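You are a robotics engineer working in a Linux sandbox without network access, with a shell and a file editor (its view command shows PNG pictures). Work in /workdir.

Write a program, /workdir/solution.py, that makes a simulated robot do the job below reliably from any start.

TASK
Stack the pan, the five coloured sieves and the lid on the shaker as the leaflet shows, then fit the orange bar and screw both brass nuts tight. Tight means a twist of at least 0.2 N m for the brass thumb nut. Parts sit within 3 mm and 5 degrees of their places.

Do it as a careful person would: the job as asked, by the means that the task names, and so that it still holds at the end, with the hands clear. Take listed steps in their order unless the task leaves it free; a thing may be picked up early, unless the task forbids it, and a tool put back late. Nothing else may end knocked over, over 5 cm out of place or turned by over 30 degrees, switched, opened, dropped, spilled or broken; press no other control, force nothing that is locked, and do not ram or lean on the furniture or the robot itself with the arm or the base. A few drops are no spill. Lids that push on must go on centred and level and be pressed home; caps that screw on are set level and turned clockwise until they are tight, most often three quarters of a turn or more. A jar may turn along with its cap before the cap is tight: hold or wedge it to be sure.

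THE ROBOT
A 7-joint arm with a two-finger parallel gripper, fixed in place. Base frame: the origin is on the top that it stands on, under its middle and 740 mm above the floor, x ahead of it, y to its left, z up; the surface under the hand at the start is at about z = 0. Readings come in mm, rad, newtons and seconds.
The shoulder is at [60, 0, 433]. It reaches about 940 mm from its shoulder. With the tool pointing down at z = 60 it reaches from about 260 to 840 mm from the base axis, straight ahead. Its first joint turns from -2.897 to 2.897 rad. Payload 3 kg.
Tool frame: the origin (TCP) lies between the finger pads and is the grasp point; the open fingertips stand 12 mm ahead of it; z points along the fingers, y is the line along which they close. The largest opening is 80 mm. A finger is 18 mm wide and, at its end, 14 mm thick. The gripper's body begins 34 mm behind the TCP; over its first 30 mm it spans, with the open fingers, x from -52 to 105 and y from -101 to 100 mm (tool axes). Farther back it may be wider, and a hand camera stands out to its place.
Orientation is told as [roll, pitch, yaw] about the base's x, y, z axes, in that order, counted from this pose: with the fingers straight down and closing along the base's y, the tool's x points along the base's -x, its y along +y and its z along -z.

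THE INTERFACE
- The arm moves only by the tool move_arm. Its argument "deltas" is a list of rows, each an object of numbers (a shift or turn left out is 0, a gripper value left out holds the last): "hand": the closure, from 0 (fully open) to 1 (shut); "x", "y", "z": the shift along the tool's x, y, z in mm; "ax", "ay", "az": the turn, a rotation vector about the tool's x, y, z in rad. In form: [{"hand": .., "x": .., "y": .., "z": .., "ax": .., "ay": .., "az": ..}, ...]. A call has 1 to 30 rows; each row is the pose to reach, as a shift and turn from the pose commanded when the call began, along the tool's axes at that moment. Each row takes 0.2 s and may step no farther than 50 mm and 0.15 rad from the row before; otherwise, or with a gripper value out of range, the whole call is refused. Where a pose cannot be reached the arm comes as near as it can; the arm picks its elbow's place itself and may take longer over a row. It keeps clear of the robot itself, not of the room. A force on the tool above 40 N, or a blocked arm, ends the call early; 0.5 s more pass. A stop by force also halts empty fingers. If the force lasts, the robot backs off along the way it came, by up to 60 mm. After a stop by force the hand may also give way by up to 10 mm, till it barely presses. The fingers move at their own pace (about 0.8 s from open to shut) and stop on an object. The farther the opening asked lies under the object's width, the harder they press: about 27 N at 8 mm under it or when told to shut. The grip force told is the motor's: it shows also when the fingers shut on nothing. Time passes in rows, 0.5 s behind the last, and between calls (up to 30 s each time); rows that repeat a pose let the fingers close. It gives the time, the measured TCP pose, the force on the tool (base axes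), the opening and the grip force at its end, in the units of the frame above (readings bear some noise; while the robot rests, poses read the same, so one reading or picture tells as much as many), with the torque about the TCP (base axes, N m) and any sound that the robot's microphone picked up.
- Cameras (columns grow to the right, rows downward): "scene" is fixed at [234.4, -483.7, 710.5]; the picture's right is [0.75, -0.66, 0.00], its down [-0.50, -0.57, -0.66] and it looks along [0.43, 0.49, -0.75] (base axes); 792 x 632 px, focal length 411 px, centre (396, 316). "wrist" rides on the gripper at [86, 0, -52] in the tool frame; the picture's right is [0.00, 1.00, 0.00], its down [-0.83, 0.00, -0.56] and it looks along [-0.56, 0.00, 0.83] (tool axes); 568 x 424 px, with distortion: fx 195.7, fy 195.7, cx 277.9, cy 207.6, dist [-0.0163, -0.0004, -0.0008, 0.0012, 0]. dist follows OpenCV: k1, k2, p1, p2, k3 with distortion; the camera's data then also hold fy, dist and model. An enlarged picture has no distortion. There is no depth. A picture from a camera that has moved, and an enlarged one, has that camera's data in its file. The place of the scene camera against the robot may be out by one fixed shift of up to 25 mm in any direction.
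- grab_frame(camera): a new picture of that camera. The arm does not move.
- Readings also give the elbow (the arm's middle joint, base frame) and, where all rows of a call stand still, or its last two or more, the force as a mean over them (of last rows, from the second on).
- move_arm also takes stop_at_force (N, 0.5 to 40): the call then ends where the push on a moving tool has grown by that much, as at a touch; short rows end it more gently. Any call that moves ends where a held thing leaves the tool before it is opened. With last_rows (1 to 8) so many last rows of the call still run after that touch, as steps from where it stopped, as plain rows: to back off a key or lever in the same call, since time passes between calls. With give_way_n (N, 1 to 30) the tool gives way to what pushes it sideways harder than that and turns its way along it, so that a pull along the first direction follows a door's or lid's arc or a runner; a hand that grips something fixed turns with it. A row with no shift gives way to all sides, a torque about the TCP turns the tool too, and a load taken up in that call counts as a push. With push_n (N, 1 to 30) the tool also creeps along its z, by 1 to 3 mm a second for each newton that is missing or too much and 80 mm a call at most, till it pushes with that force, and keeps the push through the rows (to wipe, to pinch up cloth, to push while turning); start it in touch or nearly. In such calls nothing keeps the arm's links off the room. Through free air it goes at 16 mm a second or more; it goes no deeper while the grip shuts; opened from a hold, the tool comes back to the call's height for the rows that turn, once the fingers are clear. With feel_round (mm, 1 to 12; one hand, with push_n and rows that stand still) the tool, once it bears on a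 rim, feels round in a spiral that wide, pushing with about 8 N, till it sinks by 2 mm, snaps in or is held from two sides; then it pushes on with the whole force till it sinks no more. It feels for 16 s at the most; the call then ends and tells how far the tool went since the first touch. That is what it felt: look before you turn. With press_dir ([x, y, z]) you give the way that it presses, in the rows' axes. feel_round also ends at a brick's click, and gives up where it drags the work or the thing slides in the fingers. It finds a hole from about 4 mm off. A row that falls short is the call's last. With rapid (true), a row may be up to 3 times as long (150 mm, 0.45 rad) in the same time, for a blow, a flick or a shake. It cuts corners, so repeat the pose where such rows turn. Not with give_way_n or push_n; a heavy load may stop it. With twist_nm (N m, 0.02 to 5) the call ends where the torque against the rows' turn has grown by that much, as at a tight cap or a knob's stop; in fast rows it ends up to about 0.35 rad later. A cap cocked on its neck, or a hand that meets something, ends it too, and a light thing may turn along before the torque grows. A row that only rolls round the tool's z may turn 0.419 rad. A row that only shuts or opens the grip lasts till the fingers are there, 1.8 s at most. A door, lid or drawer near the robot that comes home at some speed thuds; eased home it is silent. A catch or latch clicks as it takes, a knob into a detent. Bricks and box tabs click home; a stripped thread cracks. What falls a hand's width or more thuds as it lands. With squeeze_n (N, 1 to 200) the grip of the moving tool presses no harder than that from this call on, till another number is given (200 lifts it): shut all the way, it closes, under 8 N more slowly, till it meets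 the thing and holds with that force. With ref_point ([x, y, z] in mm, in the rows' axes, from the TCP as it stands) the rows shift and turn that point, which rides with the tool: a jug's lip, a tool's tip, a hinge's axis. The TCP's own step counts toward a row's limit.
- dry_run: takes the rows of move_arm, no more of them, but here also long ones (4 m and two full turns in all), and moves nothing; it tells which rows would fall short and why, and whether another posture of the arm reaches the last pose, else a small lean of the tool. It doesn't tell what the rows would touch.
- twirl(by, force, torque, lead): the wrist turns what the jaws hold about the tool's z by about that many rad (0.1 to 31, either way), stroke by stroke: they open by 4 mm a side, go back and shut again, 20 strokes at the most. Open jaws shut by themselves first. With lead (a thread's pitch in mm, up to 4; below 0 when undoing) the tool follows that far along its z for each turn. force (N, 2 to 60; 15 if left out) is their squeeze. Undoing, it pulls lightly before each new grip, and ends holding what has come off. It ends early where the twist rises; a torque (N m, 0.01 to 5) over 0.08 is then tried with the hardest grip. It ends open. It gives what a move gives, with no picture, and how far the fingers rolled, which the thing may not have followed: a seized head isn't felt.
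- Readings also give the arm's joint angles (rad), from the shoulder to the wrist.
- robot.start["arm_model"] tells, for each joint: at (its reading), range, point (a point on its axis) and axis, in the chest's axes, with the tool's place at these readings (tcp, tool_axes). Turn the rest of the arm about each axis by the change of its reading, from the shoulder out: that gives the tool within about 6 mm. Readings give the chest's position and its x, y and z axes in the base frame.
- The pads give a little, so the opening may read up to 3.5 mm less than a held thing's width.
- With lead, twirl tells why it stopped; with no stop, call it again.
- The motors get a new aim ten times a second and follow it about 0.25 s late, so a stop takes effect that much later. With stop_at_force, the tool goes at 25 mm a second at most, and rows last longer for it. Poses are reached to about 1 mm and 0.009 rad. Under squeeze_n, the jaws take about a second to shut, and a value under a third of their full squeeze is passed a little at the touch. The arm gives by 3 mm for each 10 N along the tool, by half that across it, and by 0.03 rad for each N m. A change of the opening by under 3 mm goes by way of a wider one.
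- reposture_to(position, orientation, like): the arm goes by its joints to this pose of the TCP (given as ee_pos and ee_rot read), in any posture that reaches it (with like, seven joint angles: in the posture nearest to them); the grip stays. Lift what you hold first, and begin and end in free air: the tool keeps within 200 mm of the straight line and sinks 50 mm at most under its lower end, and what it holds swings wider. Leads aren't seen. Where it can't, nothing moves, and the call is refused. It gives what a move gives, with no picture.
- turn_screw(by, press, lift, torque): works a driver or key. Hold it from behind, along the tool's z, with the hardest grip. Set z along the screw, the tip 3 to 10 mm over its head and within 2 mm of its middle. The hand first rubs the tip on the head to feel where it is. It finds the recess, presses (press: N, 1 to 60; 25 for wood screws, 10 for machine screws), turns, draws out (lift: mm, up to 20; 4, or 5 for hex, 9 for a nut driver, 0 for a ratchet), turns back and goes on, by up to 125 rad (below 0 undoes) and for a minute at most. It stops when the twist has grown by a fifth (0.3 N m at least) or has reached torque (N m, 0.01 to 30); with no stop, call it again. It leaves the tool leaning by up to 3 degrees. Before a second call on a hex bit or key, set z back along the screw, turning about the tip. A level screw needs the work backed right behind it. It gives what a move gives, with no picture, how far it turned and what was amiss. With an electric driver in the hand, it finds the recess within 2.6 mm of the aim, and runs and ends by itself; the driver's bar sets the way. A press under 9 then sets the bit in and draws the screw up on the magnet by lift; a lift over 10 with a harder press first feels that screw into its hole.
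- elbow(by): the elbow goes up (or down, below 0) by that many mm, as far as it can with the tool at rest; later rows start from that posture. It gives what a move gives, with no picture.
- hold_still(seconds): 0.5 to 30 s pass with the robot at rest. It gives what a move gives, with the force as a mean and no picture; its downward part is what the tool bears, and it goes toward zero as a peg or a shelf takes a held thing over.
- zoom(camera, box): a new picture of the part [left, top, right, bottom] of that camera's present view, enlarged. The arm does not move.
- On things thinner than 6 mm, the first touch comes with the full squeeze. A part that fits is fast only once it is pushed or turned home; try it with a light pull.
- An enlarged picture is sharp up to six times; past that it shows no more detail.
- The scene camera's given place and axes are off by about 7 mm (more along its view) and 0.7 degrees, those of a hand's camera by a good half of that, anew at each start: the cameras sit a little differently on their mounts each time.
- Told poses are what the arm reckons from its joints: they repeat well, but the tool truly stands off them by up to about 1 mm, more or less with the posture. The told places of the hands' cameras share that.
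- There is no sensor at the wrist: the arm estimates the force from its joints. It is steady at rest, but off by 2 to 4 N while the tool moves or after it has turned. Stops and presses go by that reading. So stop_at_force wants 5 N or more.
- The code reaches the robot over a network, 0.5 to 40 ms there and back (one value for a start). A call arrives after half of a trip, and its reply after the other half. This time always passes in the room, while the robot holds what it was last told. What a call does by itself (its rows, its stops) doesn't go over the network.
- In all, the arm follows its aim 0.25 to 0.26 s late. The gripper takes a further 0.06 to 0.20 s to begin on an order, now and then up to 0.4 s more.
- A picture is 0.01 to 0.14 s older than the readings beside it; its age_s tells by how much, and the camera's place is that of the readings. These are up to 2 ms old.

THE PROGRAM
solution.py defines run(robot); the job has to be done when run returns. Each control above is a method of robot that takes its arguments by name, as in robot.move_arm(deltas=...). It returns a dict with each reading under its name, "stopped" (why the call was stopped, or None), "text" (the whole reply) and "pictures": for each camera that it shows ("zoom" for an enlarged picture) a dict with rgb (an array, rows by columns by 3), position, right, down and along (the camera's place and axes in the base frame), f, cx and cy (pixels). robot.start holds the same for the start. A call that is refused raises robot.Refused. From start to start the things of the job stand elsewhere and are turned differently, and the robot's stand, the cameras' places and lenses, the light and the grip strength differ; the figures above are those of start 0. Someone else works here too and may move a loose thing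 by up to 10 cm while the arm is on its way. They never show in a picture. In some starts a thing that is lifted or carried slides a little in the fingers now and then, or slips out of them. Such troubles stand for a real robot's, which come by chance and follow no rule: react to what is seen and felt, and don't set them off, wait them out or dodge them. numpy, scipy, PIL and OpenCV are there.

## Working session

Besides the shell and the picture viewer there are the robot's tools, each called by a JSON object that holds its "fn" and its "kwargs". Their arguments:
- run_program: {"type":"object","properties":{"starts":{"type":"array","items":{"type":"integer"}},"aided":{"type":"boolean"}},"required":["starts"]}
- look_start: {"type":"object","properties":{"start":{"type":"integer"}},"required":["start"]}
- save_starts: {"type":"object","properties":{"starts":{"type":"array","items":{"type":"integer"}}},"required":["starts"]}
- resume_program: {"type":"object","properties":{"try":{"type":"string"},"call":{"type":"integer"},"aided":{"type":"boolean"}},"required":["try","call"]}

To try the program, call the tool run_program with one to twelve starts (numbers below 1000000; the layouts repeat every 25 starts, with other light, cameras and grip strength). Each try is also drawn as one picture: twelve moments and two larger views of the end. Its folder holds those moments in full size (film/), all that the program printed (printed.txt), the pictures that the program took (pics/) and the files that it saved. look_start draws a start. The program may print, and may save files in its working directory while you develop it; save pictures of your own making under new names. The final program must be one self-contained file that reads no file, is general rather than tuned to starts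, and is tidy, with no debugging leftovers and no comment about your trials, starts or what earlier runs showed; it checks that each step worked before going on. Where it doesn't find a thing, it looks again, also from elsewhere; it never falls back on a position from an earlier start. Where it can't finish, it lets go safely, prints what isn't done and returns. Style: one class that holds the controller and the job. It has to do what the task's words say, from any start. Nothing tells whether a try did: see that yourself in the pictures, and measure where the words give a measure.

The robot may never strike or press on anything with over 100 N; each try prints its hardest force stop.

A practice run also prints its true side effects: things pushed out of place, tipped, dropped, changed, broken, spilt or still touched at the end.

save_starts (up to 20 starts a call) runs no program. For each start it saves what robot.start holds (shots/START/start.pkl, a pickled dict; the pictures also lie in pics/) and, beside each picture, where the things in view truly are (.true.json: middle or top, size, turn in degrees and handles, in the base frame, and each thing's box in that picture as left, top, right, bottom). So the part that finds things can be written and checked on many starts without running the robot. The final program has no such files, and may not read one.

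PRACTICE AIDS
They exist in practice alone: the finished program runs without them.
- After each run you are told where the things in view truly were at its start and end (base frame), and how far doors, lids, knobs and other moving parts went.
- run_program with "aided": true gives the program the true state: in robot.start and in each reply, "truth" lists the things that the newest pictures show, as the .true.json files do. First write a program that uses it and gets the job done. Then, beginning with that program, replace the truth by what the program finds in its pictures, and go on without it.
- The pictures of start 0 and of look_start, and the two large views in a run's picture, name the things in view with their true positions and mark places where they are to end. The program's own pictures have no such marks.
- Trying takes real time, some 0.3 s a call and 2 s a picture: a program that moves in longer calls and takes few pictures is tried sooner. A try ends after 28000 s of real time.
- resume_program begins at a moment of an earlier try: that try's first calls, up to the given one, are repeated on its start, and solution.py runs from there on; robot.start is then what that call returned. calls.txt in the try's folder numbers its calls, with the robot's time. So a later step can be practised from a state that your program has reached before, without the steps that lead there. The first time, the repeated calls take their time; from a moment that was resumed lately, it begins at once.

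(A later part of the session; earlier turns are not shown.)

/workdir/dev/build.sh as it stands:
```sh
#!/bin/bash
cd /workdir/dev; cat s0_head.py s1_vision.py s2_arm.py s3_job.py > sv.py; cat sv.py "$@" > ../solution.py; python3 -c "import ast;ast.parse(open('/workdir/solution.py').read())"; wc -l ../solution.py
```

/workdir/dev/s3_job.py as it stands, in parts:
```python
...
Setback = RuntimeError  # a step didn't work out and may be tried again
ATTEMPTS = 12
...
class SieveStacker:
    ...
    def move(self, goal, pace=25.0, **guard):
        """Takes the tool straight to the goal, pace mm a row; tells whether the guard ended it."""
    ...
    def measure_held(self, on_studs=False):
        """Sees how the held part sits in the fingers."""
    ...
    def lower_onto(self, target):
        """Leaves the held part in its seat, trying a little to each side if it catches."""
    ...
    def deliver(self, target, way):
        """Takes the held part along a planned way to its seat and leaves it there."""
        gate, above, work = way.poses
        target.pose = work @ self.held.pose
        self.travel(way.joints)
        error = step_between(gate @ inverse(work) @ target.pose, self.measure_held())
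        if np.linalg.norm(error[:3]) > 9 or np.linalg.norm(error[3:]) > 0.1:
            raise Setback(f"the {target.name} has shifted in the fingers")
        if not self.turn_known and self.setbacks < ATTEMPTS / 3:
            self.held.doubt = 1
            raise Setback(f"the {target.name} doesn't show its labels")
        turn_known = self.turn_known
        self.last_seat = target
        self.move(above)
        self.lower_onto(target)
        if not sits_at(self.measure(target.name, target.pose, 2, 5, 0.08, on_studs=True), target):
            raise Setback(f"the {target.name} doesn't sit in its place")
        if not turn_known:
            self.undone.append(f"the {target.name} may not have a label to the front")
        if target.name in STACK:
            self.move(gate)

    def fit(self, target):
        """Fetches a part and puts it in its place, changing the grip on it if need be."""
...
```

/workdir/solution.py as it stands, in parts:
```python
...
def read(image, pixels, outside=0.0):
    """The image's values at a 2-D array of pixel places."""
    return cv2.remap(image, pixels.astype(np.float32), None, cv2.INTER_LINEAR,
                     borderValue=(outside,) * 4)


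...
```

{"fn": "run_program", "kwargs": {"starts": [612,613,614,615,616,617,618,619,620,621,622,623], "aided": false}}

```text
start 612: the program ran to its end; ended at 740 s after 503 calls; force stops 0; side effects: none; picture: runs/069_start612/film.png
truly, at the start (base frame, mm): sieve pan middle [306.0, 786.0, 15.0], turned 36.0 degrees; blue sieve middle [-45.0, 263.0, 15.0], turned 26.0 degrees; green sieve middle [332.0, 575.0, 15.0], turned -45.0 degrees; yellow sieve middle [316.0, 352.0, 15.0], turned -178.0 degrees; red sieve middle [108.0, 298.0, 15.0], turned 53.0 degrees; black sieve middle [-170.0, 388.0, 15.0], turned 54.0 degrees; sieve lid middle [219.0, 677.0, 14.0], turned 18.0 degrees; clamp bar middle [48.0, 528.0, 6.0], turned 26.0 degrees; brass thumb nut middle [457.0, 462.0, 7.0], turned 45.0 degrees; brass thumb nut middle [476.0, 601.0, 7.0], turned 116.0 degrees; sieve leaflet middle [11.0, 716.0, 133.0], turned 46.0 degrees
truly, at the end (base frame, mm): sieve pan middle [180.0, 470.0, 51.0], turned 45.0 degrees; blue sieve middle [180.0, 470.0, 75.0], turned -135.0 degrees; green sieve middle [180.0, 471.0, 99.0], turned -135.0 degrees; yellow sieve middle [180.0, 470.0, 123.0], turned -135.0 degrees; red sieve middle [181.0, 470.0, 147.0], turned -135.0 degrees; black sieve middle [181.0, 470.0, 171.0], turned -135.0 degrees; sieve lid middle [181.0, 470.0, 194.0], turned 18.0 degrees; clamp bar middle [181.0, 471.0, 214.0], turned 45.0 degrees; brass thumb nut middle [128.0, 418.0, 227.0], turned 54.0 degrees; brass thumb nut middle [233.0, 523.0, 227.0], turned 108.0 degrees; sieve leaflet middle [11.0, 716.0, 133.0], turned 46.0 degrees; bearing bar middle [433.0, 737.0, 15.0], turned 45.0 degrees
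Setback: there is no clear way for the arm
The stack is built and clamped.

start 613: the program ran to its end; ended at 601 s after 434 calls; force stops 0; side effects: none; picture: runs/069_start613/film.png
truly, at the start (base frame, mm): sieve pan middle [765.0, -312.0, 15.0], turned -172.0 degrees; blue sieve middle [240.0, -71.0, 15.0], turned -106.0 degrees; green sieve middle [538.0, -563.0, 15.0], turned -93.0 degrees; yellow sieve middle [634.0, -129.0, 15.0], turned 64.0 degrees; red sieve middle [395.0, -98.0, 15.0], turned 9.0 degrees; black sieve middle [471.0, -1.0, 15.0], turned 44.0 degrees; sieve lid middle [558.0, -358.0, 14.0], turned -55.0 degrees; clamp bar middle [342.0, -296.0, 6.0], turned -105.0 degrees; brass thumb nut middle [448.0, -401.0, 7.0], turned -131.0 degrees; brass thumb nut middle [515.0, -442.0, 7.0], turned 140.0 degrees
truly, at the end (base frame, mm): sieve pan middle [506.0, -216.0, 51.0], turned -44.0 degrees; blue sieve middle [505.0, -216.0, 75.0], turned 135.0 degrees; green sieve middle [506.0, -216.0, 99.0], turned -45.0 degrees; yellow sieve middle [506.0, -216.0, 123.0], turned -45.0 degrees; red sieve middle [506.0, -216.0, 147.0], turned -45.0 degrees; black sieve middle [505.0, -216.0, 171.0], turned 136.0 degrees; sieve lid middle [505.0, -215.0, 194.0], turned -40.0 degrees; clamp bar middle [506.0, -215.0, 214.0], turned -45.0 degrees; brass thumb nut middle [558.0, -268.0, 227.0], turned -154.0 degrees; brass thumb nut middle [453.0, -163.0, 227.0], turned 132.0 degrees; sieve leaflet middle [738.0, 26.0, 133.0], turned -39.0 degrees; bearing bar middle [772.0, -468.0, 15.0], turned -45.0 degrees
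Setback: the red isn't where it was seen
The stack is built and clamped.

start 614: the program ran to its end; ended at 710 s after 514 calls; force stops 0; side effects: none; picture: runs/069_start614/film.png
truly, at the start (base frame, mm): sieve pan middle [326.0, -735.0, 15.0], turned 62.0 degrees; blue sieve middle [12.0, -177.0, 15.0], turned -117.0 degrees; green sieve middle [24.0, -604.0, 15.0], turned -15.0 degrees; yellow sieve middle [216.0, -275.0, 15.0], turned 150.0 degrees; red sieve middle [58.0, -287.0, 15.0], turned -68.0 degrees; black sieve middle [-65.0, -414.0, 15.0], turned 16.0 degrees; sieve lid middle [235.0, -625.0, 14.0], turned -90.0 degrees; clamp bar middle [239.0, -448.0, 6.0], turned -66.0 degrees; brass thumb nut middle [107.0, -645.0, 7.0], turned -167.0 degrees; brass thumb nut middle [-26.0, -791.0, 7.0], turned -84.0 degrees; sieve leaflet middle [435.0, -424.0, 133.0], turned -96.0 degrees
truly, at the end (base frame, mm): sieve pan middle [105.0, -460.0, 51.0], turned 90.0 degrees; blue sieve middle [105.0, -461.0, 75.0], turned 90.0 degrees; green sieve middle [104.0, -460.0, 99.0], turned 90.0 degrees; yellow sieve middle [105.0, -460.0, 123.0], turned 90.0 degrees; red sieve middle [105.0, -460.0, 147.0], turned -90.0 degrees; black sieve middle [105.0, -459.0, 171.0], turned 90.0 degrees; sieve lid middle [106.0, -460.0, 194.0], turned -120.0 degrees; clamp bar middle [105.0, -460.0, 214.0], turned -90.0 degrees; brass thumb nut middle [105.0, -386.0, 227.0], turned 109.0 degrees; brass thumb nut middle [105.0, -534.0, 227.0], turned -110.0 degrees; sieve leaflet middle [435.0, -424.0, 133.0], turned -96.0 degrees; bearing bar middle [115.0, -827.0, 15.0], turned -90.0 degrees
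Setback: the blue slipped out of the fingers
Setback: the blue slipped out of the fingers
Setback: the lid slipped out of the fingers
The stack is built and clamped.

start 615: the program ran to its end; ended at 968 s after 649 calls; force stops 0; side effects: none; picture: runs/069_start615/film.png
truly, at the start (base frame, mm): sieve pan middle [757.0, 302.0, 15.0], turned 97.0 degrees; blue sieve middle [277.0, 146.0, 15.0], turned 130.0 degrees; green sieve middle [585.0, 9.0, 15.0], turned 108.0 degrees; yellow sieve middle [318.0, 293.0, 15.0], turned 26.0 degrees; red sieve middle [455.0, 68.0, 15.0], turned -117.0 degrees; black sieve middle [141.0, 243.0, 15.0], turned 10.0 degrees; sieve lid middle [712.0, 104.0, 14.0], turned -72.0 degrees; clamp bar middle [496.0, 343.0, 6.0], turned -20.0 degrees; brass thumb nut middle [667.0, 308.0, 7.0], turned -94.0 degrees; brass thumb nut middle [688.0, 381.0, 7.0], turned 16.0 degrees
truly, at the end (base frame, mm): sieve pan middle [460.0, 205.0, 51.0], turned 180.0 degrees; blue sieve middle [460.0, 205.0, 75.0], turned 0.0 degrees; green sieve middle [461.0, 205.0, 99.0], turned -180.0 degrees; yellow sieve middle [460.0, 205.0, 123.0], turned 179.0 degrees; red sieve middle [460.0, 205.0, 147.0], turned 0.0 degrees; black sieve middle [460.0, 205.0, 171.0], turned -1.0 degrees; sieve lid middle [460.0, 205.0, 194.0], turned -69.0 degrees; clamp bar middle [460.0, 204.0, 214.0], turned 180.0 degrees; brass thumb nut middle [534.0, 205.0, 227.0], turned -90.0 degrees; brass thumb nut middle [386.0, 205.0, 227.0], turned -9.0 degrees; bearing bar middle [827.0, 215.0, 15.0], turned 0.0 degrees; sieve leaflet middle [387.0, 533.0, 133.0], turned -4.0 degrees
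Setback: the blue slipped out of the fingers
Setback: the black isn't where it was seen
Setback: the lid slipped out of the fingers
The stack is built and clamped.

start 616: the program ran to its end; ended at 741 s after 551 calls; force stops 0; side effects: none; picture: runs/069_start616/film.png
truly, at the start (base frame, mm): sieve pan middle [717.0, -263.0, 15.0], turned 19.0 degrees; blue sieve middle [272.0, 40.0, 15.0], turned -55.0 degrees; green sieve middle [498.0, -368.0, 15.0], turned 121.0 degrees; yellow sieve middle [387.0, -35.0, 15.0], turned -37.0 degrees; red sieve middle [370.0, -319.0, 15.0], turned -98.0 degrees; black sieve middle [400.0, 142.0, 15.0], turned 140.0 degrees; sieve lid middle [444.0, -480.0, 14.0], turned -164.0 degrees; clamp bar middle [575.0, -75.0, 6.0], turned -53.0 degrees; brass thumb nut middle [608.0, -196.0, 7.0], turned 130.0 degrees; brass thumb nut middle [823.0, -311.0, 7.0], turned -32.0 degrees; sieve leaflet middle [707.0, 51.0, 133.0], turned -54.0 degrees
truly, at the end (base frame, mm): sieve pan middle [470.0, -180.0, 51.0], turned 135.0 degrees; blue sieve middle [470.0, -180.0, 75.0], turned 135.0 degrees; green sieve middle [470.0, -180.0, 99.0], turned 135.0 degrees; yellow sieve middle [470.0, -181.0, 123.0], turned -44.0 degrees; red sieve middle [470.0, -181.0, 147.0], turned -45.0 degrees; black sieve middle [470.0, -181.0, 171.0], turned 135.0 degrees; sieve lid middle [470.0, -181.0, 194.0], turned -135.0 degrees; clamp bar middle [471.0, -181.0, 214.0], turned -45.0 degrees; brass thumb nut middle [418.0, -128.0, 227.0], turned 151.0 degrees; brass thumb nut middle [523.0, -233.0, 227.0], turned 140.0 degrees; sieve leaflet middle [707.0, 51.0, 133.0], turned -54.0 degrees; bearing bar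 middle [737.0, -433.0, 15.0], turned -45.0 degrees
Setback: the nut slipped out of the fingers
Setback: the nut slipped out of the fingers
Setback: the nut slipped out of the fingers
The stack is built and clamped.

start 617: the program ran to its end; ended at 610 s after 441 calls; force stops 0; side effects: none; picture: runs/069_start617/film.png
truly, at the start (base frame, mm): sieve pan middle [860.0, -271.0, 15.0], turned -44.0 degrees; blue sieve middle [244.0, -29.0, 15.0], turned -47.0 degrees; green sieve middle [547.0, -415.0, 15.0], turned 120.0 degrees; yellow sieve middle [379.0, -274.0, 15.0], turned -126.0 degrees; red sieve middle [424.0, -39.0, 15.0], turned -73.0 degrees; black sieve middle [346.0, 104.0, 15.0], turned -132.0 degrees; sieve lid middle [687.0, -306.0, 14.0], turned -87.0 degrees; clamp bar middle [315.0, -175.0, 6.0], turned -130.0 degrees; brass thumb nut middle [486.0, -356.0, 7.0], turned 15.0 degrees; brass thumb nut middle [770.0, -380.0, 7.0], turned -60.0 degrees
truly, at the end (base frame, mm): sieve pan middle [506.0, -216.0, 51.0], turned -44.0 degrees; blue sieve middle [506.0, -216.0, 75.0], turned -45.0 degrees; green sieve middle [506.0, -216.0, 99.0], turned 135.0 degrees; yellow sieve middle [506.0, -216.0, 123.0], turned -45.0 degrees; red sieve middle [506.0, -216.0, 147.0], turned -45.0 degrees; black sieve middle [506.0, -215.0, 171.0], turned 135.0 degrees; sieve lid middle [506.0, -216.0, 194.0], turned -72.0 degrees; clamp bar middle [506.0, -216.0, 214.0], turned -46.0 degrees; brass thumb nut middle [558.0, -268.0, 227.0], turned -35.0 degrees; brass thumb nut middle [453.0, -163.0, 227.0], turned 101.0 degrees; sieve leaflet middle [741.0, 31.0, 133.0], turned -40.0 degrees; bearing bar middle [772.0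, -468.0, 15.0], turned -45.0 degrees
The stack is built and clamped.

start 618: the program ran to its end; ended at 860 s after 665 calls; force stops 0; side effects: none; picture: runs/069_start618/film.png
truly, at the start (base frame, mm): sieve pan middle [741.0, 332.0, 15.0], turned 144.0 degrees; blue sieve middle [277.0, 144.0, 15.0], turned -52.0 degrees; green sieve middle [637.0, -4.0, 15.0], turned -62.0 degrees; yellow sieve middle [340.0, 340.0, 15.0], turned -140.0 degrees; red sieve middle [484.0, 35.0, 15.0], turned 163.0 degrees; black sieve middle [161.0, 388.0, 15.0], turned -24.0 degrees; sieve lid middle [650.0, 211.0, 14.0], turned -177.0 degrees; clamp bar middle [577.0, 342.0, 6.0], turned 174.0 degrees; brass thumb nut middle [610.0, 113.0, 7.0], turned 162.0 degrees; brass thumb nut middle [758.0, 68.0, 7.0], turned -175.0 degrees; yellow t-shirt middle [-20.0, 361.0, 35.0], its own corners (two of the hem, then the upper outer ends) [[-15.0, 442.0, 2.0], [3.0, 366.0, 1.0], [-118.0, 345.0, 1.0], [53.0, 422.0, 3.0]], the middle of its top edge [-73.0, 269.0, 2.0], 17% lying open
truly, at the end (base frame, mm): sieve pan middle [460.0, 205.0, 51.0], turned 180.0 degrees; blue sieve middle [461.0, 205.0, 75.0], turned 180.0 degrees; green sieve middle [460.0, 205.0, 99.0], turned 0.0 degrees; yellow sieve middle [460.0, 205.0, 123.0], turned -180.0 degrees; red sieve middle [460.0, 205.0, 147.0], turned -180.0 degrees; black sieve middle [460.0, 205.0, 171.0], turned 180.0 degrees; sieve lid middle [461.0, 205.0, 194.0], turned -177.0 degrees; clamp bar middle [461.0, 204.0, 214.0], turned -180.0 degrees; brass thumb nut middle [534.0, 205.0, 227.0], turned 108.0 degrees; brass thumb nut middle [386.0, 205.0, 227.0], turned -170.0 degrees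; sieve leaflet middle [505.0, 531.0, 133.0], turned 0.0 degrees; bearing bar middle [827.0, 215.0, 15.0], turned 0.0 degrees
Setback: the bar didn't go down into its place
The stack is built and clamped.

start 619: the program ran to its end; ended at 618 s after 442 calls; force stops 0; side effects: none; picture: runs/069_start619/film.png
truly, at the start (base frame, mm): sieve pan middle [780.0, -347.0, 15.0], turned -48.0 degrees; blue sieve middle [248.0, -24.0, 15.0], turned -62.0 degrees; green sieve middle [421.0, -413.0, 15.0], turned -117.0 degrees; yellow sieve middle [479.0, -57.0, 15.0], turned -19.0 degrees; red sieve middle [305.0, -283.0, 15.0], turned 169.0 degrees; black sieve middle [351.0, 44.0, 15.0], turned -32.0 degrees; sieve lid middle [711.0, -242.0, 14.0], turned -75.0 degrees; clamp bar middle [468.0, -287.0, 6.0], turned 133.0 degrees; brass thumb nut middle [607.0, -468.0, 7.0], turned -156.0 degrees; brass thumb nut middle [638.0, -413.0, 7.0], turned 12.0 degrees
truly, at the end (base frame, mm): sieve pan middle [505.0, -216.0, 51.0], turned -44.0 degrees; blue sieve middle [505.0, -216.0, 75.0], turned -45.0 degrees; green sieve middle [505.0, -216.0, 99.0], turned -45.0 degrees; yellow sieve middle [505.0, -216.0, 123.0], turned 135.0 degrees; red sieve middle [505.0, -216.0, 147.0], turned 135.0 degrees; black sieve middle [506.0, -216.0, 171.0], turned 135.0 degrees; sieve lid middle [505.0, -216.0, 194.0], turned -90.0 degrees; clamp bar middle [505.0, -216.0, 214.0], turned 135.0 degrees; brass thumb nut middle [558.0, -268.0, 227.0], turned -151.0 degrees; brass thumb nut middle [453.0, -163.0, 227.0], turned 18.0 degrees; sieve leaflet middle [751.0, -42.0, 133.0], turned -46.0 degrees; bearing bar middle [772.0, -468.0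, 15.0], turned -45.0 degrees
The stack is built and clamped.

start 620: the program ran to its end; ended at 758 s after 561 calls; force stops 0; side effects: none; picture: runs/069_start620/film.png
truly, at the start (base frame, mm): sieve pan middle [874.0, -204.0, 15.0], turned 59.0 degrees; blue sieve middle [258.0, -3.0, 15.0], turned -74.0 degrees; green sieve middle [636.0, -424.0, 15.0], turned 126.0 degrees; yellow sieve middle [406.0, -312.0, 15.0], turned 86.0 degrees; red sieve middle [320.0, -197.0, 15.0], turned 7.0 degrees; black sieve middle [370.0, 108.0, 15.0], turned -37.0 degrees; sieve lid middle [698.0, -296.0, 14.0], turned -15.0 degrees; clamp bar middle [561.0, -120.0, 6.0], turned -31.0 degrees; brass thumb nut middle [453.0, -455.0, 7.0], turned 55.0 degrees; brass thumb nut middle [496.0, -398.0, 7.0], turned -176.0 degrees
truly, at the end (base frame, mm): sieve pan middle [506.0, -216.0, 51.0], turned 135.0 degrees; blue sieve middle [505.0, -216.0, 75.0], turned -46.0 degrees; green sieve middle [505.0, -216.0, 99.0], turned -45.0 degrees; yellow sieve middle [505.0, -216.0, 123.0], turned 135.0 degrees; red sieve middle [505.0, -216.0, 147.0], turned 135.0 degrees; black sieve middle [505.0, -216.0, 171.0], turned 135.0 degrees; sieve lid middle [506.0, -216.0, 194.0], turned -15.0 degrees; clamp bar middle [505.0, -216.0, 214.0], turned -45.0 degrees; brass thumb nut middle [558.0, -268.0, 227.0], turned 49.0 degrees; brass thumb nut middle [453.0, -163.0, 227.0], turned -111.0 degrees; bearing bar middle [772.0, -468.0, 15.0], turned -45.0 degrees; sieve leaflet middle [658.0, 80.0, 133.0], turned -53.0 degrees
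The stack is built and clamped.

start 621: the program ran to its end; ended at 815 s after 563 calls; force stops 0; side effects: none; picture: runs/069_start621/film.png
truly, at the start (base frame, mm): sieve pan middle [390.0, -362.0, 15.0], turned 61.0 degrees; blue sieve middle [211.0, 34.0, 15.0], turned -72.0 degrees; green sieve middle [608.0, -154.0, 15.0], turned 62.0 degrees; yellow sieve middle [321.0, -42.0, 15.0], turned -80.0 degrees; red sieve middle [482.0, -5.0, 15.0], turned -93.0 degrees; black sieve middle [349.0, 133.0, 15.0], turned 76.0 degrees; sieve lid middle [620.0, -321.0, 14.0], turned -10.0 degrees; clamp bar middle [760.0, -220.0, 6.0], turned 164.0 degrees; brass thumb nut middle [462.0, -298.0, 7.0], turned -136.0 degrees; brass thumb nut middle [492.0, -506.0, 7.0], turned -179.0 degrees
truly, at the end (base frame, mm): sieve pan middle [434.0, -145.0, 51.0], turned 136.0 degrees; blue sieve middle [435.0, -145.0, 75.0], turned 135.0 degrees; green sieve middle [434.0, -145.0, 99.0], turned -45.0 degrees; yellow sieve middle [435.0, -145.0, 123.0], turned -45.0 degrees; red sieve middle [435.0, -145.0, 147.0], turned -45.0 degrees; black sieve middle [435.0, -145.0, 171.0], turned 135.0 degrees; sieve lid middle [435.0, -145.0, 194.0], turned 17.0 degrees; clamp bar middle [435.0, -146.0, 214.0], turned 135.0 degrees; brass thumb nut middle [487.0, -197.0, 227.0], turned -67.0 degrees; brass thumb nut middle [383.0, -93.0, 227.0], turned -175.0 degrees; bearing bar middle [701.0, -397.0, 15.0], turned -45.0 degrees; sieve leaflet middle [632.0, 132.0, 133.0], turned -40.0 degrees
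Setback: the yellow slipped out of the fingers
Setback: the red isn't where it was seen
Setback: the red slipped out of the fingers
The stack is built and clamped.

start 622: the program ran to its end; ended at 610 s after 457 calls; force stops 0; side effects: none; picture: runs/069_start622/film.png
truly, at the start (base frame, mm): sieve pan middle [569.0, -538.0, 15.0], turned -164.0 degrees; blue sieve middle [475.0, -16.0, 15.0], turned -25.0 degrees; green sieve middle [619.0, -390.0, 15.0], turned -45.0 degrees; yellow sieve middle [626.0, -117.0, 15.0], turned 143.0 degrees; red sieve middle [318.0, -143.0, 15.0], turned -105.0 degrees; black sieve middle [342.0, 154.0, 15.0], turned -177.0 degrees; sieve lid middle [678.0, -297.0, 14.0], turned -35.0 degrees; clamp bar middle [496.0, -386.0, 6.0], turned -49.0 degrees; brass thumb nut middle [733.0, -362.0, 7.0], turned -33.0 degrees; brass thumb nut middle [739.0, -187.0, 7.0], turned -56.0 degrees; sieve leaflet middle [744.0, 20.0, 133.0], turned -44.0 degrees
truly, at the end (base frame, mm): sieve pan middle [471.0, -180.0, 51.0], turned -45.0 degrees; blue sieve middle [471.0, -181.0, 75.0], turned 135.0 degrees; green sieve middle [470.0, -180.0, 99.0], turned -45.0 degrees; yellow sieve middle [470.0, -180.0, 123.0], turned 135.0 degrees; red sieve middle [470.0, -180.0, 147.0], turned -45.0 degrees; black sieve middle [471.0, -181.0, 171.0], turned 135.0 degrees; sieve lid middle [471.0, -181.0, 194.0], turned -37.0 degrees; clamp bar middle [471.0, -181.0, 214.0], turned -45.0 degrees; brass thumb nut middle [418.0, -128.0, 227.0], turned -53.0 degrees; brass thumb nut middle [523.0, -233.0, 227.0], turned -58.0 degrees; sieve leaflet middle [744.0, 20.0, 133.0], turned -44.0 degrees; bearing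 bar middle [737.0, -433.0, 15.0], turned -45.0 degrees
Setback: the black slipped out of the fingers
Setback: the nut isn't where it was seen
The stack is built and clamped.

start 623: the program ran to its end; ended at 787 s after 561 calls; force stops 0; side effects: none; picture: runs/069_start623/film.png
truly, at the start (base frame, mm): sieve pan middle [294.0, 775.0, 15.0], turned -124.0 degrees; blue sieve middle [-96.0, 303.0, 15.0], turned 30.0 degrees; green sieve middle [346.0, 459.0, 15.0], turned 7.0 degrees; yellow sieve middle [4.0, 468.0, 15.0], turned -136.0 degrees; red sieve middle [69.0, 343.0, 15.0], turned 42.0 degrees; black sieve middle [310.0, 326.0, 15.0], turned 143.0 degrees; sieve lid middle [454.0, 548.0, 14.0], turned 20.0 degrees; clamp bar middle [144.0, 621.0, 6.0], turned -133.0 degrees; brass thumb nut middle [398.0, 659.0, 7.0], turned -134.0 degrees; brass thumb nut middle [290.0, 651.0, 7.0], turned -5.0 degrees
truly, at the end (base frame, mm): sieve pan middle [181.0, 470.0, 51.0], turned 45.0 degrees; blue sieve middle [181.0, 470.0, 75.0], turned -136.0 degrees; green sieve middle [181.0, 470.0, 99.0], turned 45.0 degrees; yellow sieve middle [181.0, 471.0, 123.0], turned -136.0 degrees; red sieve middle [180.0, 471.0, 147.0], turned -135.0 degrees; black sieve middle [181.0, 470.0, 171.0], turned -135.0 degrees; sieve lid middle [181.0, 471.0, 194.0], turned 35.0 degrees; clamp bar middle [181.0, 471.0, 214.0], turned -135.0 degrees; brass thumb nut middle [128.0, 418.0, 227.0], turned 69.0 degrees; brass thumb nut middle [233.0, 523.0, 227.0], turned -29.0 degrees; sieve leaflet middle [-23.0, 735.0, 133.0], turned 39.0 degrees; bearing bar middle [433.0, 737.0, 15.0], turned 45.0 degrees
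Setback: the pan doesn't show its labels
Setback: the pan doesn't show its labels
Setback: the pan doesn't show its labels
Setback: the pan doesn't show its labels
Not done: the pan may not have a label to the front.
```

```bash
cd /workdir; head -90 runs/069_start623/calls.txt | cut -c1-140; ls runs/069_start623/pics | head -90 | tr '\n' ' '; grep -n "def label_turn" -B2 -A 45 solution.py; grep -n '"labels"\|labels=' solution.py; cat dev/m1.py
```

```text
1 0.1 s grab_frame
2 0.1 s zoom
3 8.1 s reposture_to
4 8.1 s zoom
5 10.2 s reposture_to
6 11.9 s move_arm
7 11.9 s zoom
8 13.3 s move_arm
9 13.3 s zoom
10 14.8 s move_arm
11 14.8 s zoom
12 16.2 s move_arm
13 16.2 s zoom
14 17.8 s reposture_to
15 18.6 s move_arm
16 18.6 s zoom
17 19.9 s move_arm
18 19.9 s zoom
19 21.4 s move_arm
20 21.4 s zoom
21 23.0 s move_arm
22 23.0 s zoom
23 28.5 s reposture_to
24 30.3 s reposture_to
25 30.3 s zoom
26 32.8 s reposture_to
27 32.8 s zoom
28 32.8 s zoom
29 32.9 s zoom
30 32.9 s zoom
31 32.9 s zoom
32 32.9 s zoom
33 44.5 s reposture_to
34 44.5 s zoom
35 46.7 s move_arm
36 49.8 s reposture_to
37 49.8 s zoom
38 52.2 s move_arm
39 53.0 s move_arm
40 54.5 s move_arm
41 54.5 s zoom
42 55.8 s move_arm
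43 58.0 s reposture_to
44 59.9 s reposture_to
45 59.9 s zoom
46 62.3 s move_arm
47 63.8 s move_arm
48 65.1 s move_arm
49 66.3 s move_arm
50 69.6 s reposture_to
51 69.6 s zoom
52 71.0 s move_arm
53 75.8 s reposture_to
54 75.9 s zoom
55 78.3 s move_arm
56 79.0 s move_arm
57 80.5 s move_arm
58 80.6 s zoom
59 81.7 s move_arm
60 86.2 s reposture_to
61 86.2 s zoom
62 88.2 s move_arm
63 90.1 s move_arm
64 92.5 s reposture_to
65 94.7 s move_arm
66 96.8 s move_arm
67 98.1 s move_arm
68 99.2 s move_arm
69 102.7 s reposture_to
70 102.7 s zoom
71 104.1 s move_arm
72 106.5 s reposture_to
73 106.5 s zoom
74 113.0 s move_arm
75 113.8 s move_arm
76 115.3 s move_arm
77 115.3 s zoom
78 116.4 s move_arm
79 118.8 s reposture_to
80 118.8 s zoom
81 120.7 s move_arm
82 122.6 s move_arm
83 125.0 s reposture_to
84 127.2 s move_arm
85 128.9 s move_arm
86 130.2 s move_arm
87 131.3 s move_arm
88 134.7 s reposture_to
89 134.7 s zoom
90 136.0 s move_arm
000_scene.json 000_scene.png 000_wrist.json 000_wrist.png 001_scene.json 001_scene.png 002_zoom.json 002_zoom.png 005_zoom.json 005_zoom.png 008_zoom.json 008_zoom.png 011_zoom.json 011_zoom.png 013_zoom.json 013_zoom.png 015_zoom.json 015_zoom.png 019_zoom.json 019_zoom.png 021_zoom.json 021_zoom.png 023_zoom.json 023_zoom.png 025_zoom.json 025_zoom.png 029_zoom.json 029_zoom.png 031_zoom.json 031_zoom.png 032_zoom.json 032_zoom.png 033_zoom.json 033_zoom.png 034_zoom.json 034_zoom.png 035_zoom.json 035_zoom.png 036_zoom.json 036_zoom.png 039_zoom.json 039_zoom.png 043_zoom.json 043_zoom.png 047_zoom.json 047_zoom.png 052_zoom.json 052_zoom.png 060_zoom.json 060_zoom.png 064_zoom.json 064_zoom.png 068_zoom.json 068_zoom.png 072_zoom.json 072_zoom.png 084_zoom.json 084_zoom.png 087_zoom.json 087_zoom.png 092_zoom.json 092_zoom.png 095_zoom.json 095_zoom.png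 107_zoom.json 107_zoom.png 110_zoom.json 110_zoom.png 115_zoom.json 115_zoom.png 118_zoom.json 118_zoom.png 129_zoom.json 129_zoom.png 133_zoom.json 133_zoom.png 137_zoom.json 137_zoom.png 141_zoom.json 141_zoom.png 151_zoom.json 151_zoom.png 155_zoom.json 155_zoom.png 159_zoom.json 159_zoom.png 163_zoom.json 163_zoom.png 165_zoom.json 165_zoom.png 710-
711-
712:def label_turn(shape, view, pose, freedom):
713-    """How far, up to freedom, a shape's labels are turned from the pose's; None if none shows.
714-
715-    A label's end is a sharp step from pale paper to an even wall, with no such step above it.
716-    """
717-    radius, bottom, top, half_angle = shape["labels"]
718-    eye = apply(inverse(pose), view.eye) - [0, 0, (bottom + top) / 2]
719-    heights, past_end = np.r_[top + 2, bottom + 2:top - 1], np.r_[-1, 1:6] * 0.026
720-    turns, scores = span(freedom, 0.008), 0
721-    for middle, side in itertools.product((-np.pi / 2, np.pi / 2), (-1, 1)):
722-        angles = turns[:, None] + middle + side * (half_angle + past_end)
723-        outward = np.dstack([np.cos(angles), np.sin(angles), 0 * angles])
724-        rows = [apply(pose, radius * outward + [0, 0, z]) for z in heights]
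725-        seen = ((unit(eye - radius * outward) * outward).sum(-1) > 0.16) & in_sight(view, rows[0])
726-        pale = np.log([(read(view.rgb, project(view, row)) * view.balance).min(-1) + 20
727-                       for row in rows])
728-        step, uneven = pale[..., 0] - pale[..., 1], abs(pale[..., 2:] - pale[..., 1:2]).mean(-1)
729-        clarity = np.percentile((step - 1.6 * uneven)[1:], 25, axis=0) - step[0].clip(0)
730-        scores += clarity.clip(0) * seen.all(1)
731-    if scores.max() < 0.17:
732-        return None
733-    near = abs(turns - turns[scores.argmax()]) < 0.06
734-    return np.average(turns, weights=near * (scores - scores.max() / 2).clip(0))
735-
736-
737-def bench_map(view, area):
738-    """A grid on the bench, which of its points are seen bare and which are seen covered."""
739-    grid, rgb, seen = flatten(view, *area, MAP_STEP)
740-    light = np.log(cv2.GaussianBlur(rgb, (0, 0), 0.7) + 10)
741-    near = seen & (np.linalg.norm(grid - area[0][:3, 3], axis=-1) < 280)
742-    red, green, blue = np.moveaxis(light - np.median(light[near], 0), -1, 0)
743-    warmth, tinge = red - blue, green - 0.6 * red - 0.4 * blue
744-    bare = (warmth > -0.27) & (warmth < 0.38) & (abs(tinge) < 0.08) & (green > -0.75)
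745-    bare = cv2.morphologyEx(bare.astype(np.uint8), cv2.MORPH_CLOSE, np.ones((3, 3))) > 0
746-    return grid, seen & bare, seen & ~bare
747-
748-
749-def leaflet_balls(grid, bare, covered, shaker):
750-    """The leaflet that faces the shaker as balls, found by its straight foot; none if unseen."""
751-    half = LEAFLET_WIDTH / 2
752-    best, foot = 0.55, None
753-    for yaw in np.r_[span(0.3, 0.03), np.pi + span(0.3, 0.03)]:
754-        a, b = turned_grid(half + 60, MAP_STEP, yaw)
755-        behind = abs(b - 15) < 15
756-        score = (zone_mean(covered, behind & (abs(a) < half))
757-                 * zone_mean(bare, (abs(b + 10) < 10) & (abs(a) < half))
56:        labels=(38.35, 12, 23, 0.425),
192:    count = 24 if is_round(shape) and "labels" not in shape and abs(rest[2, 2]) > 0.5 else 2
207:    if "labels" in target.shape and abs(np.sin(yaw_of(error))) > 0.045:
717:    radius, bottom, top, half_angle = shape["labels"]
1163:        yaws = np.arange(12) * np.pi / 12 if "labels" in target.shape else [0]
1263:        angle = label_turn(shape, view, pose, spin) if "labels" in shape else 0
1612:                if "labels" in part.shape:
import sys,cv2,numpy as np,glob
ims=[]
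for a in sys.argv[1:]:
    r,n=a.split(':'); r='../runs/'+r.replace('_','_start'); Z=[l.split()[0] for l in open(r+'/calls.txt') if 'zoom' in l]
    F=sorted(glob.glob(r+'/pics/*_zoom.png'),key=lambda f:int(f.split('/')[-1].split('_')[0]))
    im=cv2.resize(cv2.imread(F[Z.index(n)]),(300,224)); cv2.putText(im,a,(4,16),0,.5,(0,255,255),1); ims.append(im)
while len(ims)%4: ims.append(ims[0]*0)
cv2.imwrite('a.png',np.vstack([np.hstack(ims[i:i+4]) for i in range(0,len(ims),4)]))
```

View /workdir/runs/069_start623/film.png

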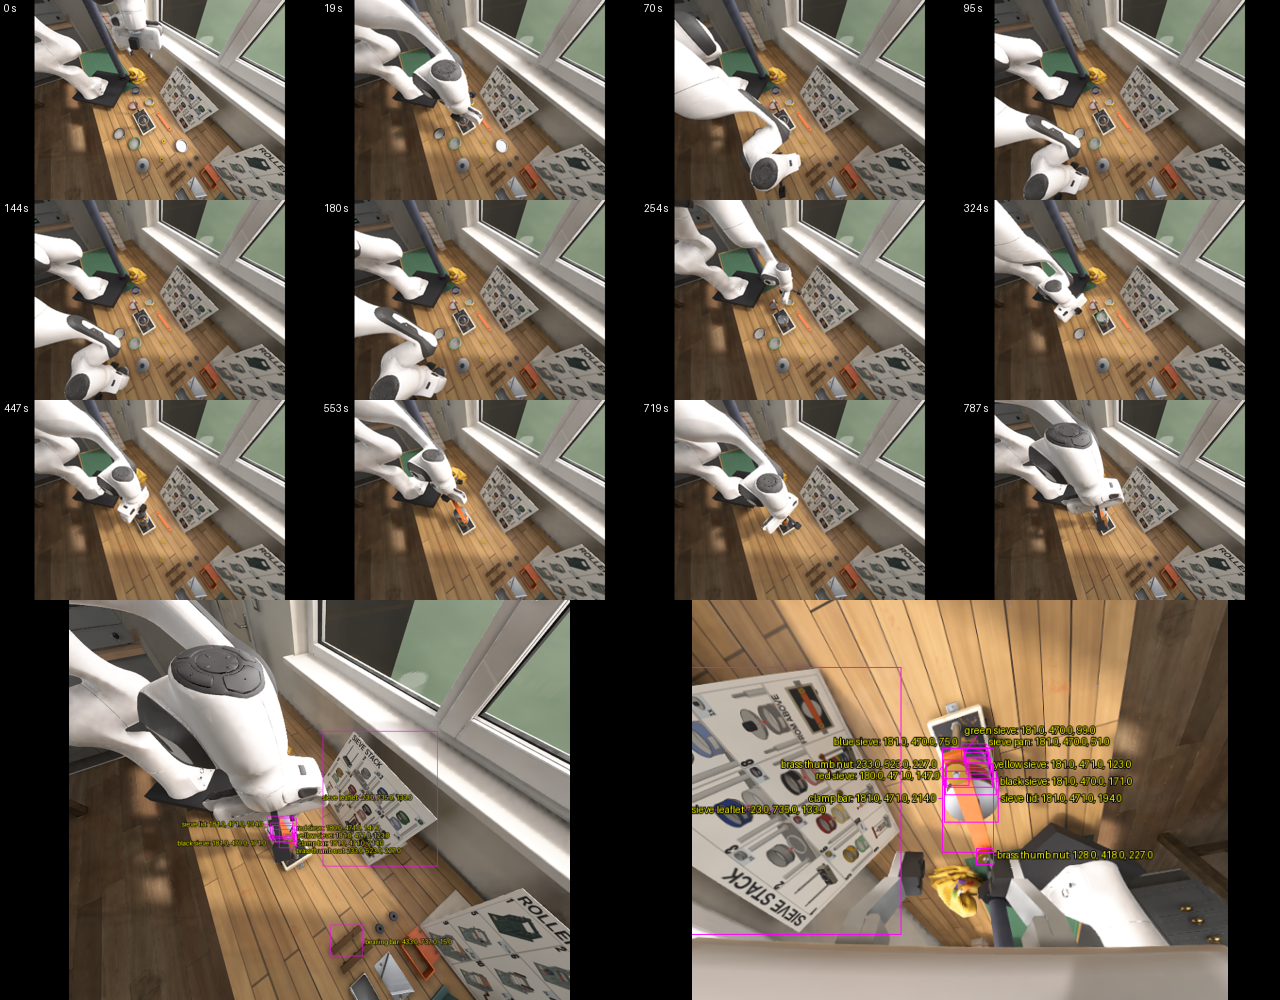

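```bash
cd /workdir/dev; grep zoom ../runs/069_start623/calls.txt | sed -n 17,50p | tr '\n' ';'; Z=$(grep zoom ../runs/069_start623/calls.txt | sed -n 18,45p | awk '{print "069_623:"$1}'); python3 m1.py $Z
```

```text
32 32.9 s zoom;34 44.5 s zoom;37 49.8 s zoom;41 54.5 s zoom;45 59.9 s zoom;51 69.6 s zoom;54 75.9 s zoom;58 80.6 s zoom;61 86.2 s zoom;70 102.7 s zoom;73 106.5 s zoom;77 115.3 s zoom;80 118.8 s zoom;89 134.7 s zoom;92 138.4 s zoom;96 146.7 s zoom;99 150.4 s zoom;108 166.6 s zoom;111 170.2 s zoom;115 179.0 s zoom;118 182.4 s zoom;127 198.5 s zoom;130 202.1 s zoom;134 209.9 s zoom;137 213.3 s zoom;139 215.2 s zoom;145 220.9 s zoom;148 223.5 s zoom;152 231.4 s zoom;156 236.3 s zoom;160 240.9 s zoom;163 244.1 s zoom;169 254.2 s zoom;172 259.3 s zoom;
```

View /workdir/dev/a.png

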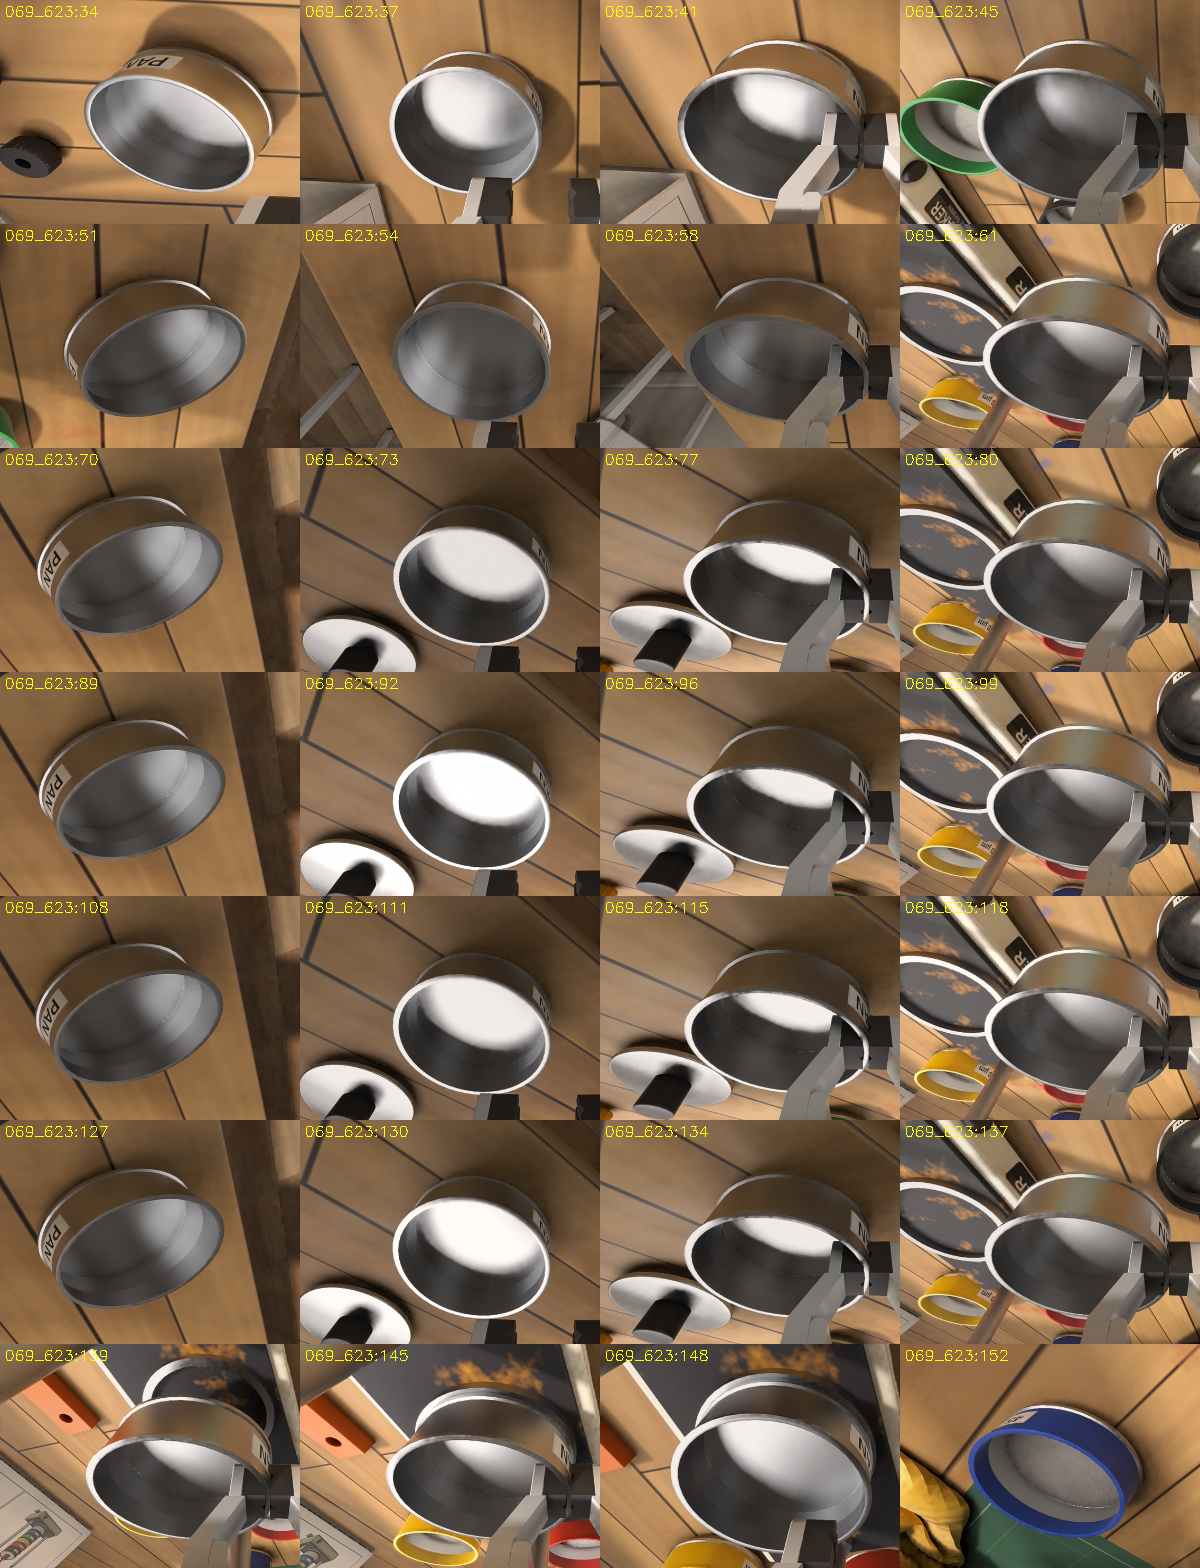

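```bash
cd /workdir/dev; for f in s0_head s1_vision s2_arm s3_job; do cp $f.py ${f%%_*}_v069.py; done
python3 - <<'E'
t=open("s3_job.py").read()
a='''        if not self.turn_known and self.setbacks < ATTEMPTS / 3:
            self.held.doubt = 1
            raise Setback(f"the {target.name} doesn't show its labels")
        turn_known = self.turn_known
        self.last_seat = target
        self.move(above)
        self.lower_onto(target)
'''
b='''        self.last_seat = target
        self.move(above)
        if not self.turn_known:
            self.measure_held()  # glare on a shiny wall changes from place to place
        turn_known = self.turn_known
        if not turn_known and self.setbacks < ATTEMPTS / 3:
            self.move(gate)
            self.held.doubt = 1
            raise Setback(f"the {target.name} doesn't show its labels")
        self.lower_onto(target)
'''
assert t.count(a)==1
t=t.replace(a,b)
a='''        if not turn_known:
            self.undone.append'''
assert t.count(a)==1
t=t.replace(a,'''        if not turn_known and not self.turn_known:
            self.undone.append''')
open("s3_job.py","w").write(t)
E
./build.sh; cd ..; diff solution.py dev/final_069.py; python3 -m py_compile solution.py && echo ok; cp solution.py dev/final_070.py
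```

```text
1735 ../solution.py
1585,1591c1585
<         self.last_seat = target
<         self.move(above)
<         if not self.turn_known:
<             self.measure_held()  # glare on a shiny wall changes from place to place
<         turn_known = self.turn_known
<         if not turn_known and self.setbacks < ATTEMPTS / 3:
<             self.move(gate)
---
>         if not self.turn_known and self.setbacks < ATTEMPTS / 3:
1593a1588,1590
>         turn_known = self.turn_known
>         self.last_seat = target
>         self.move(above)
1597c1594
<         if not turn_known and not self.turn_known:
---
>         if not turn_known:
ok
```

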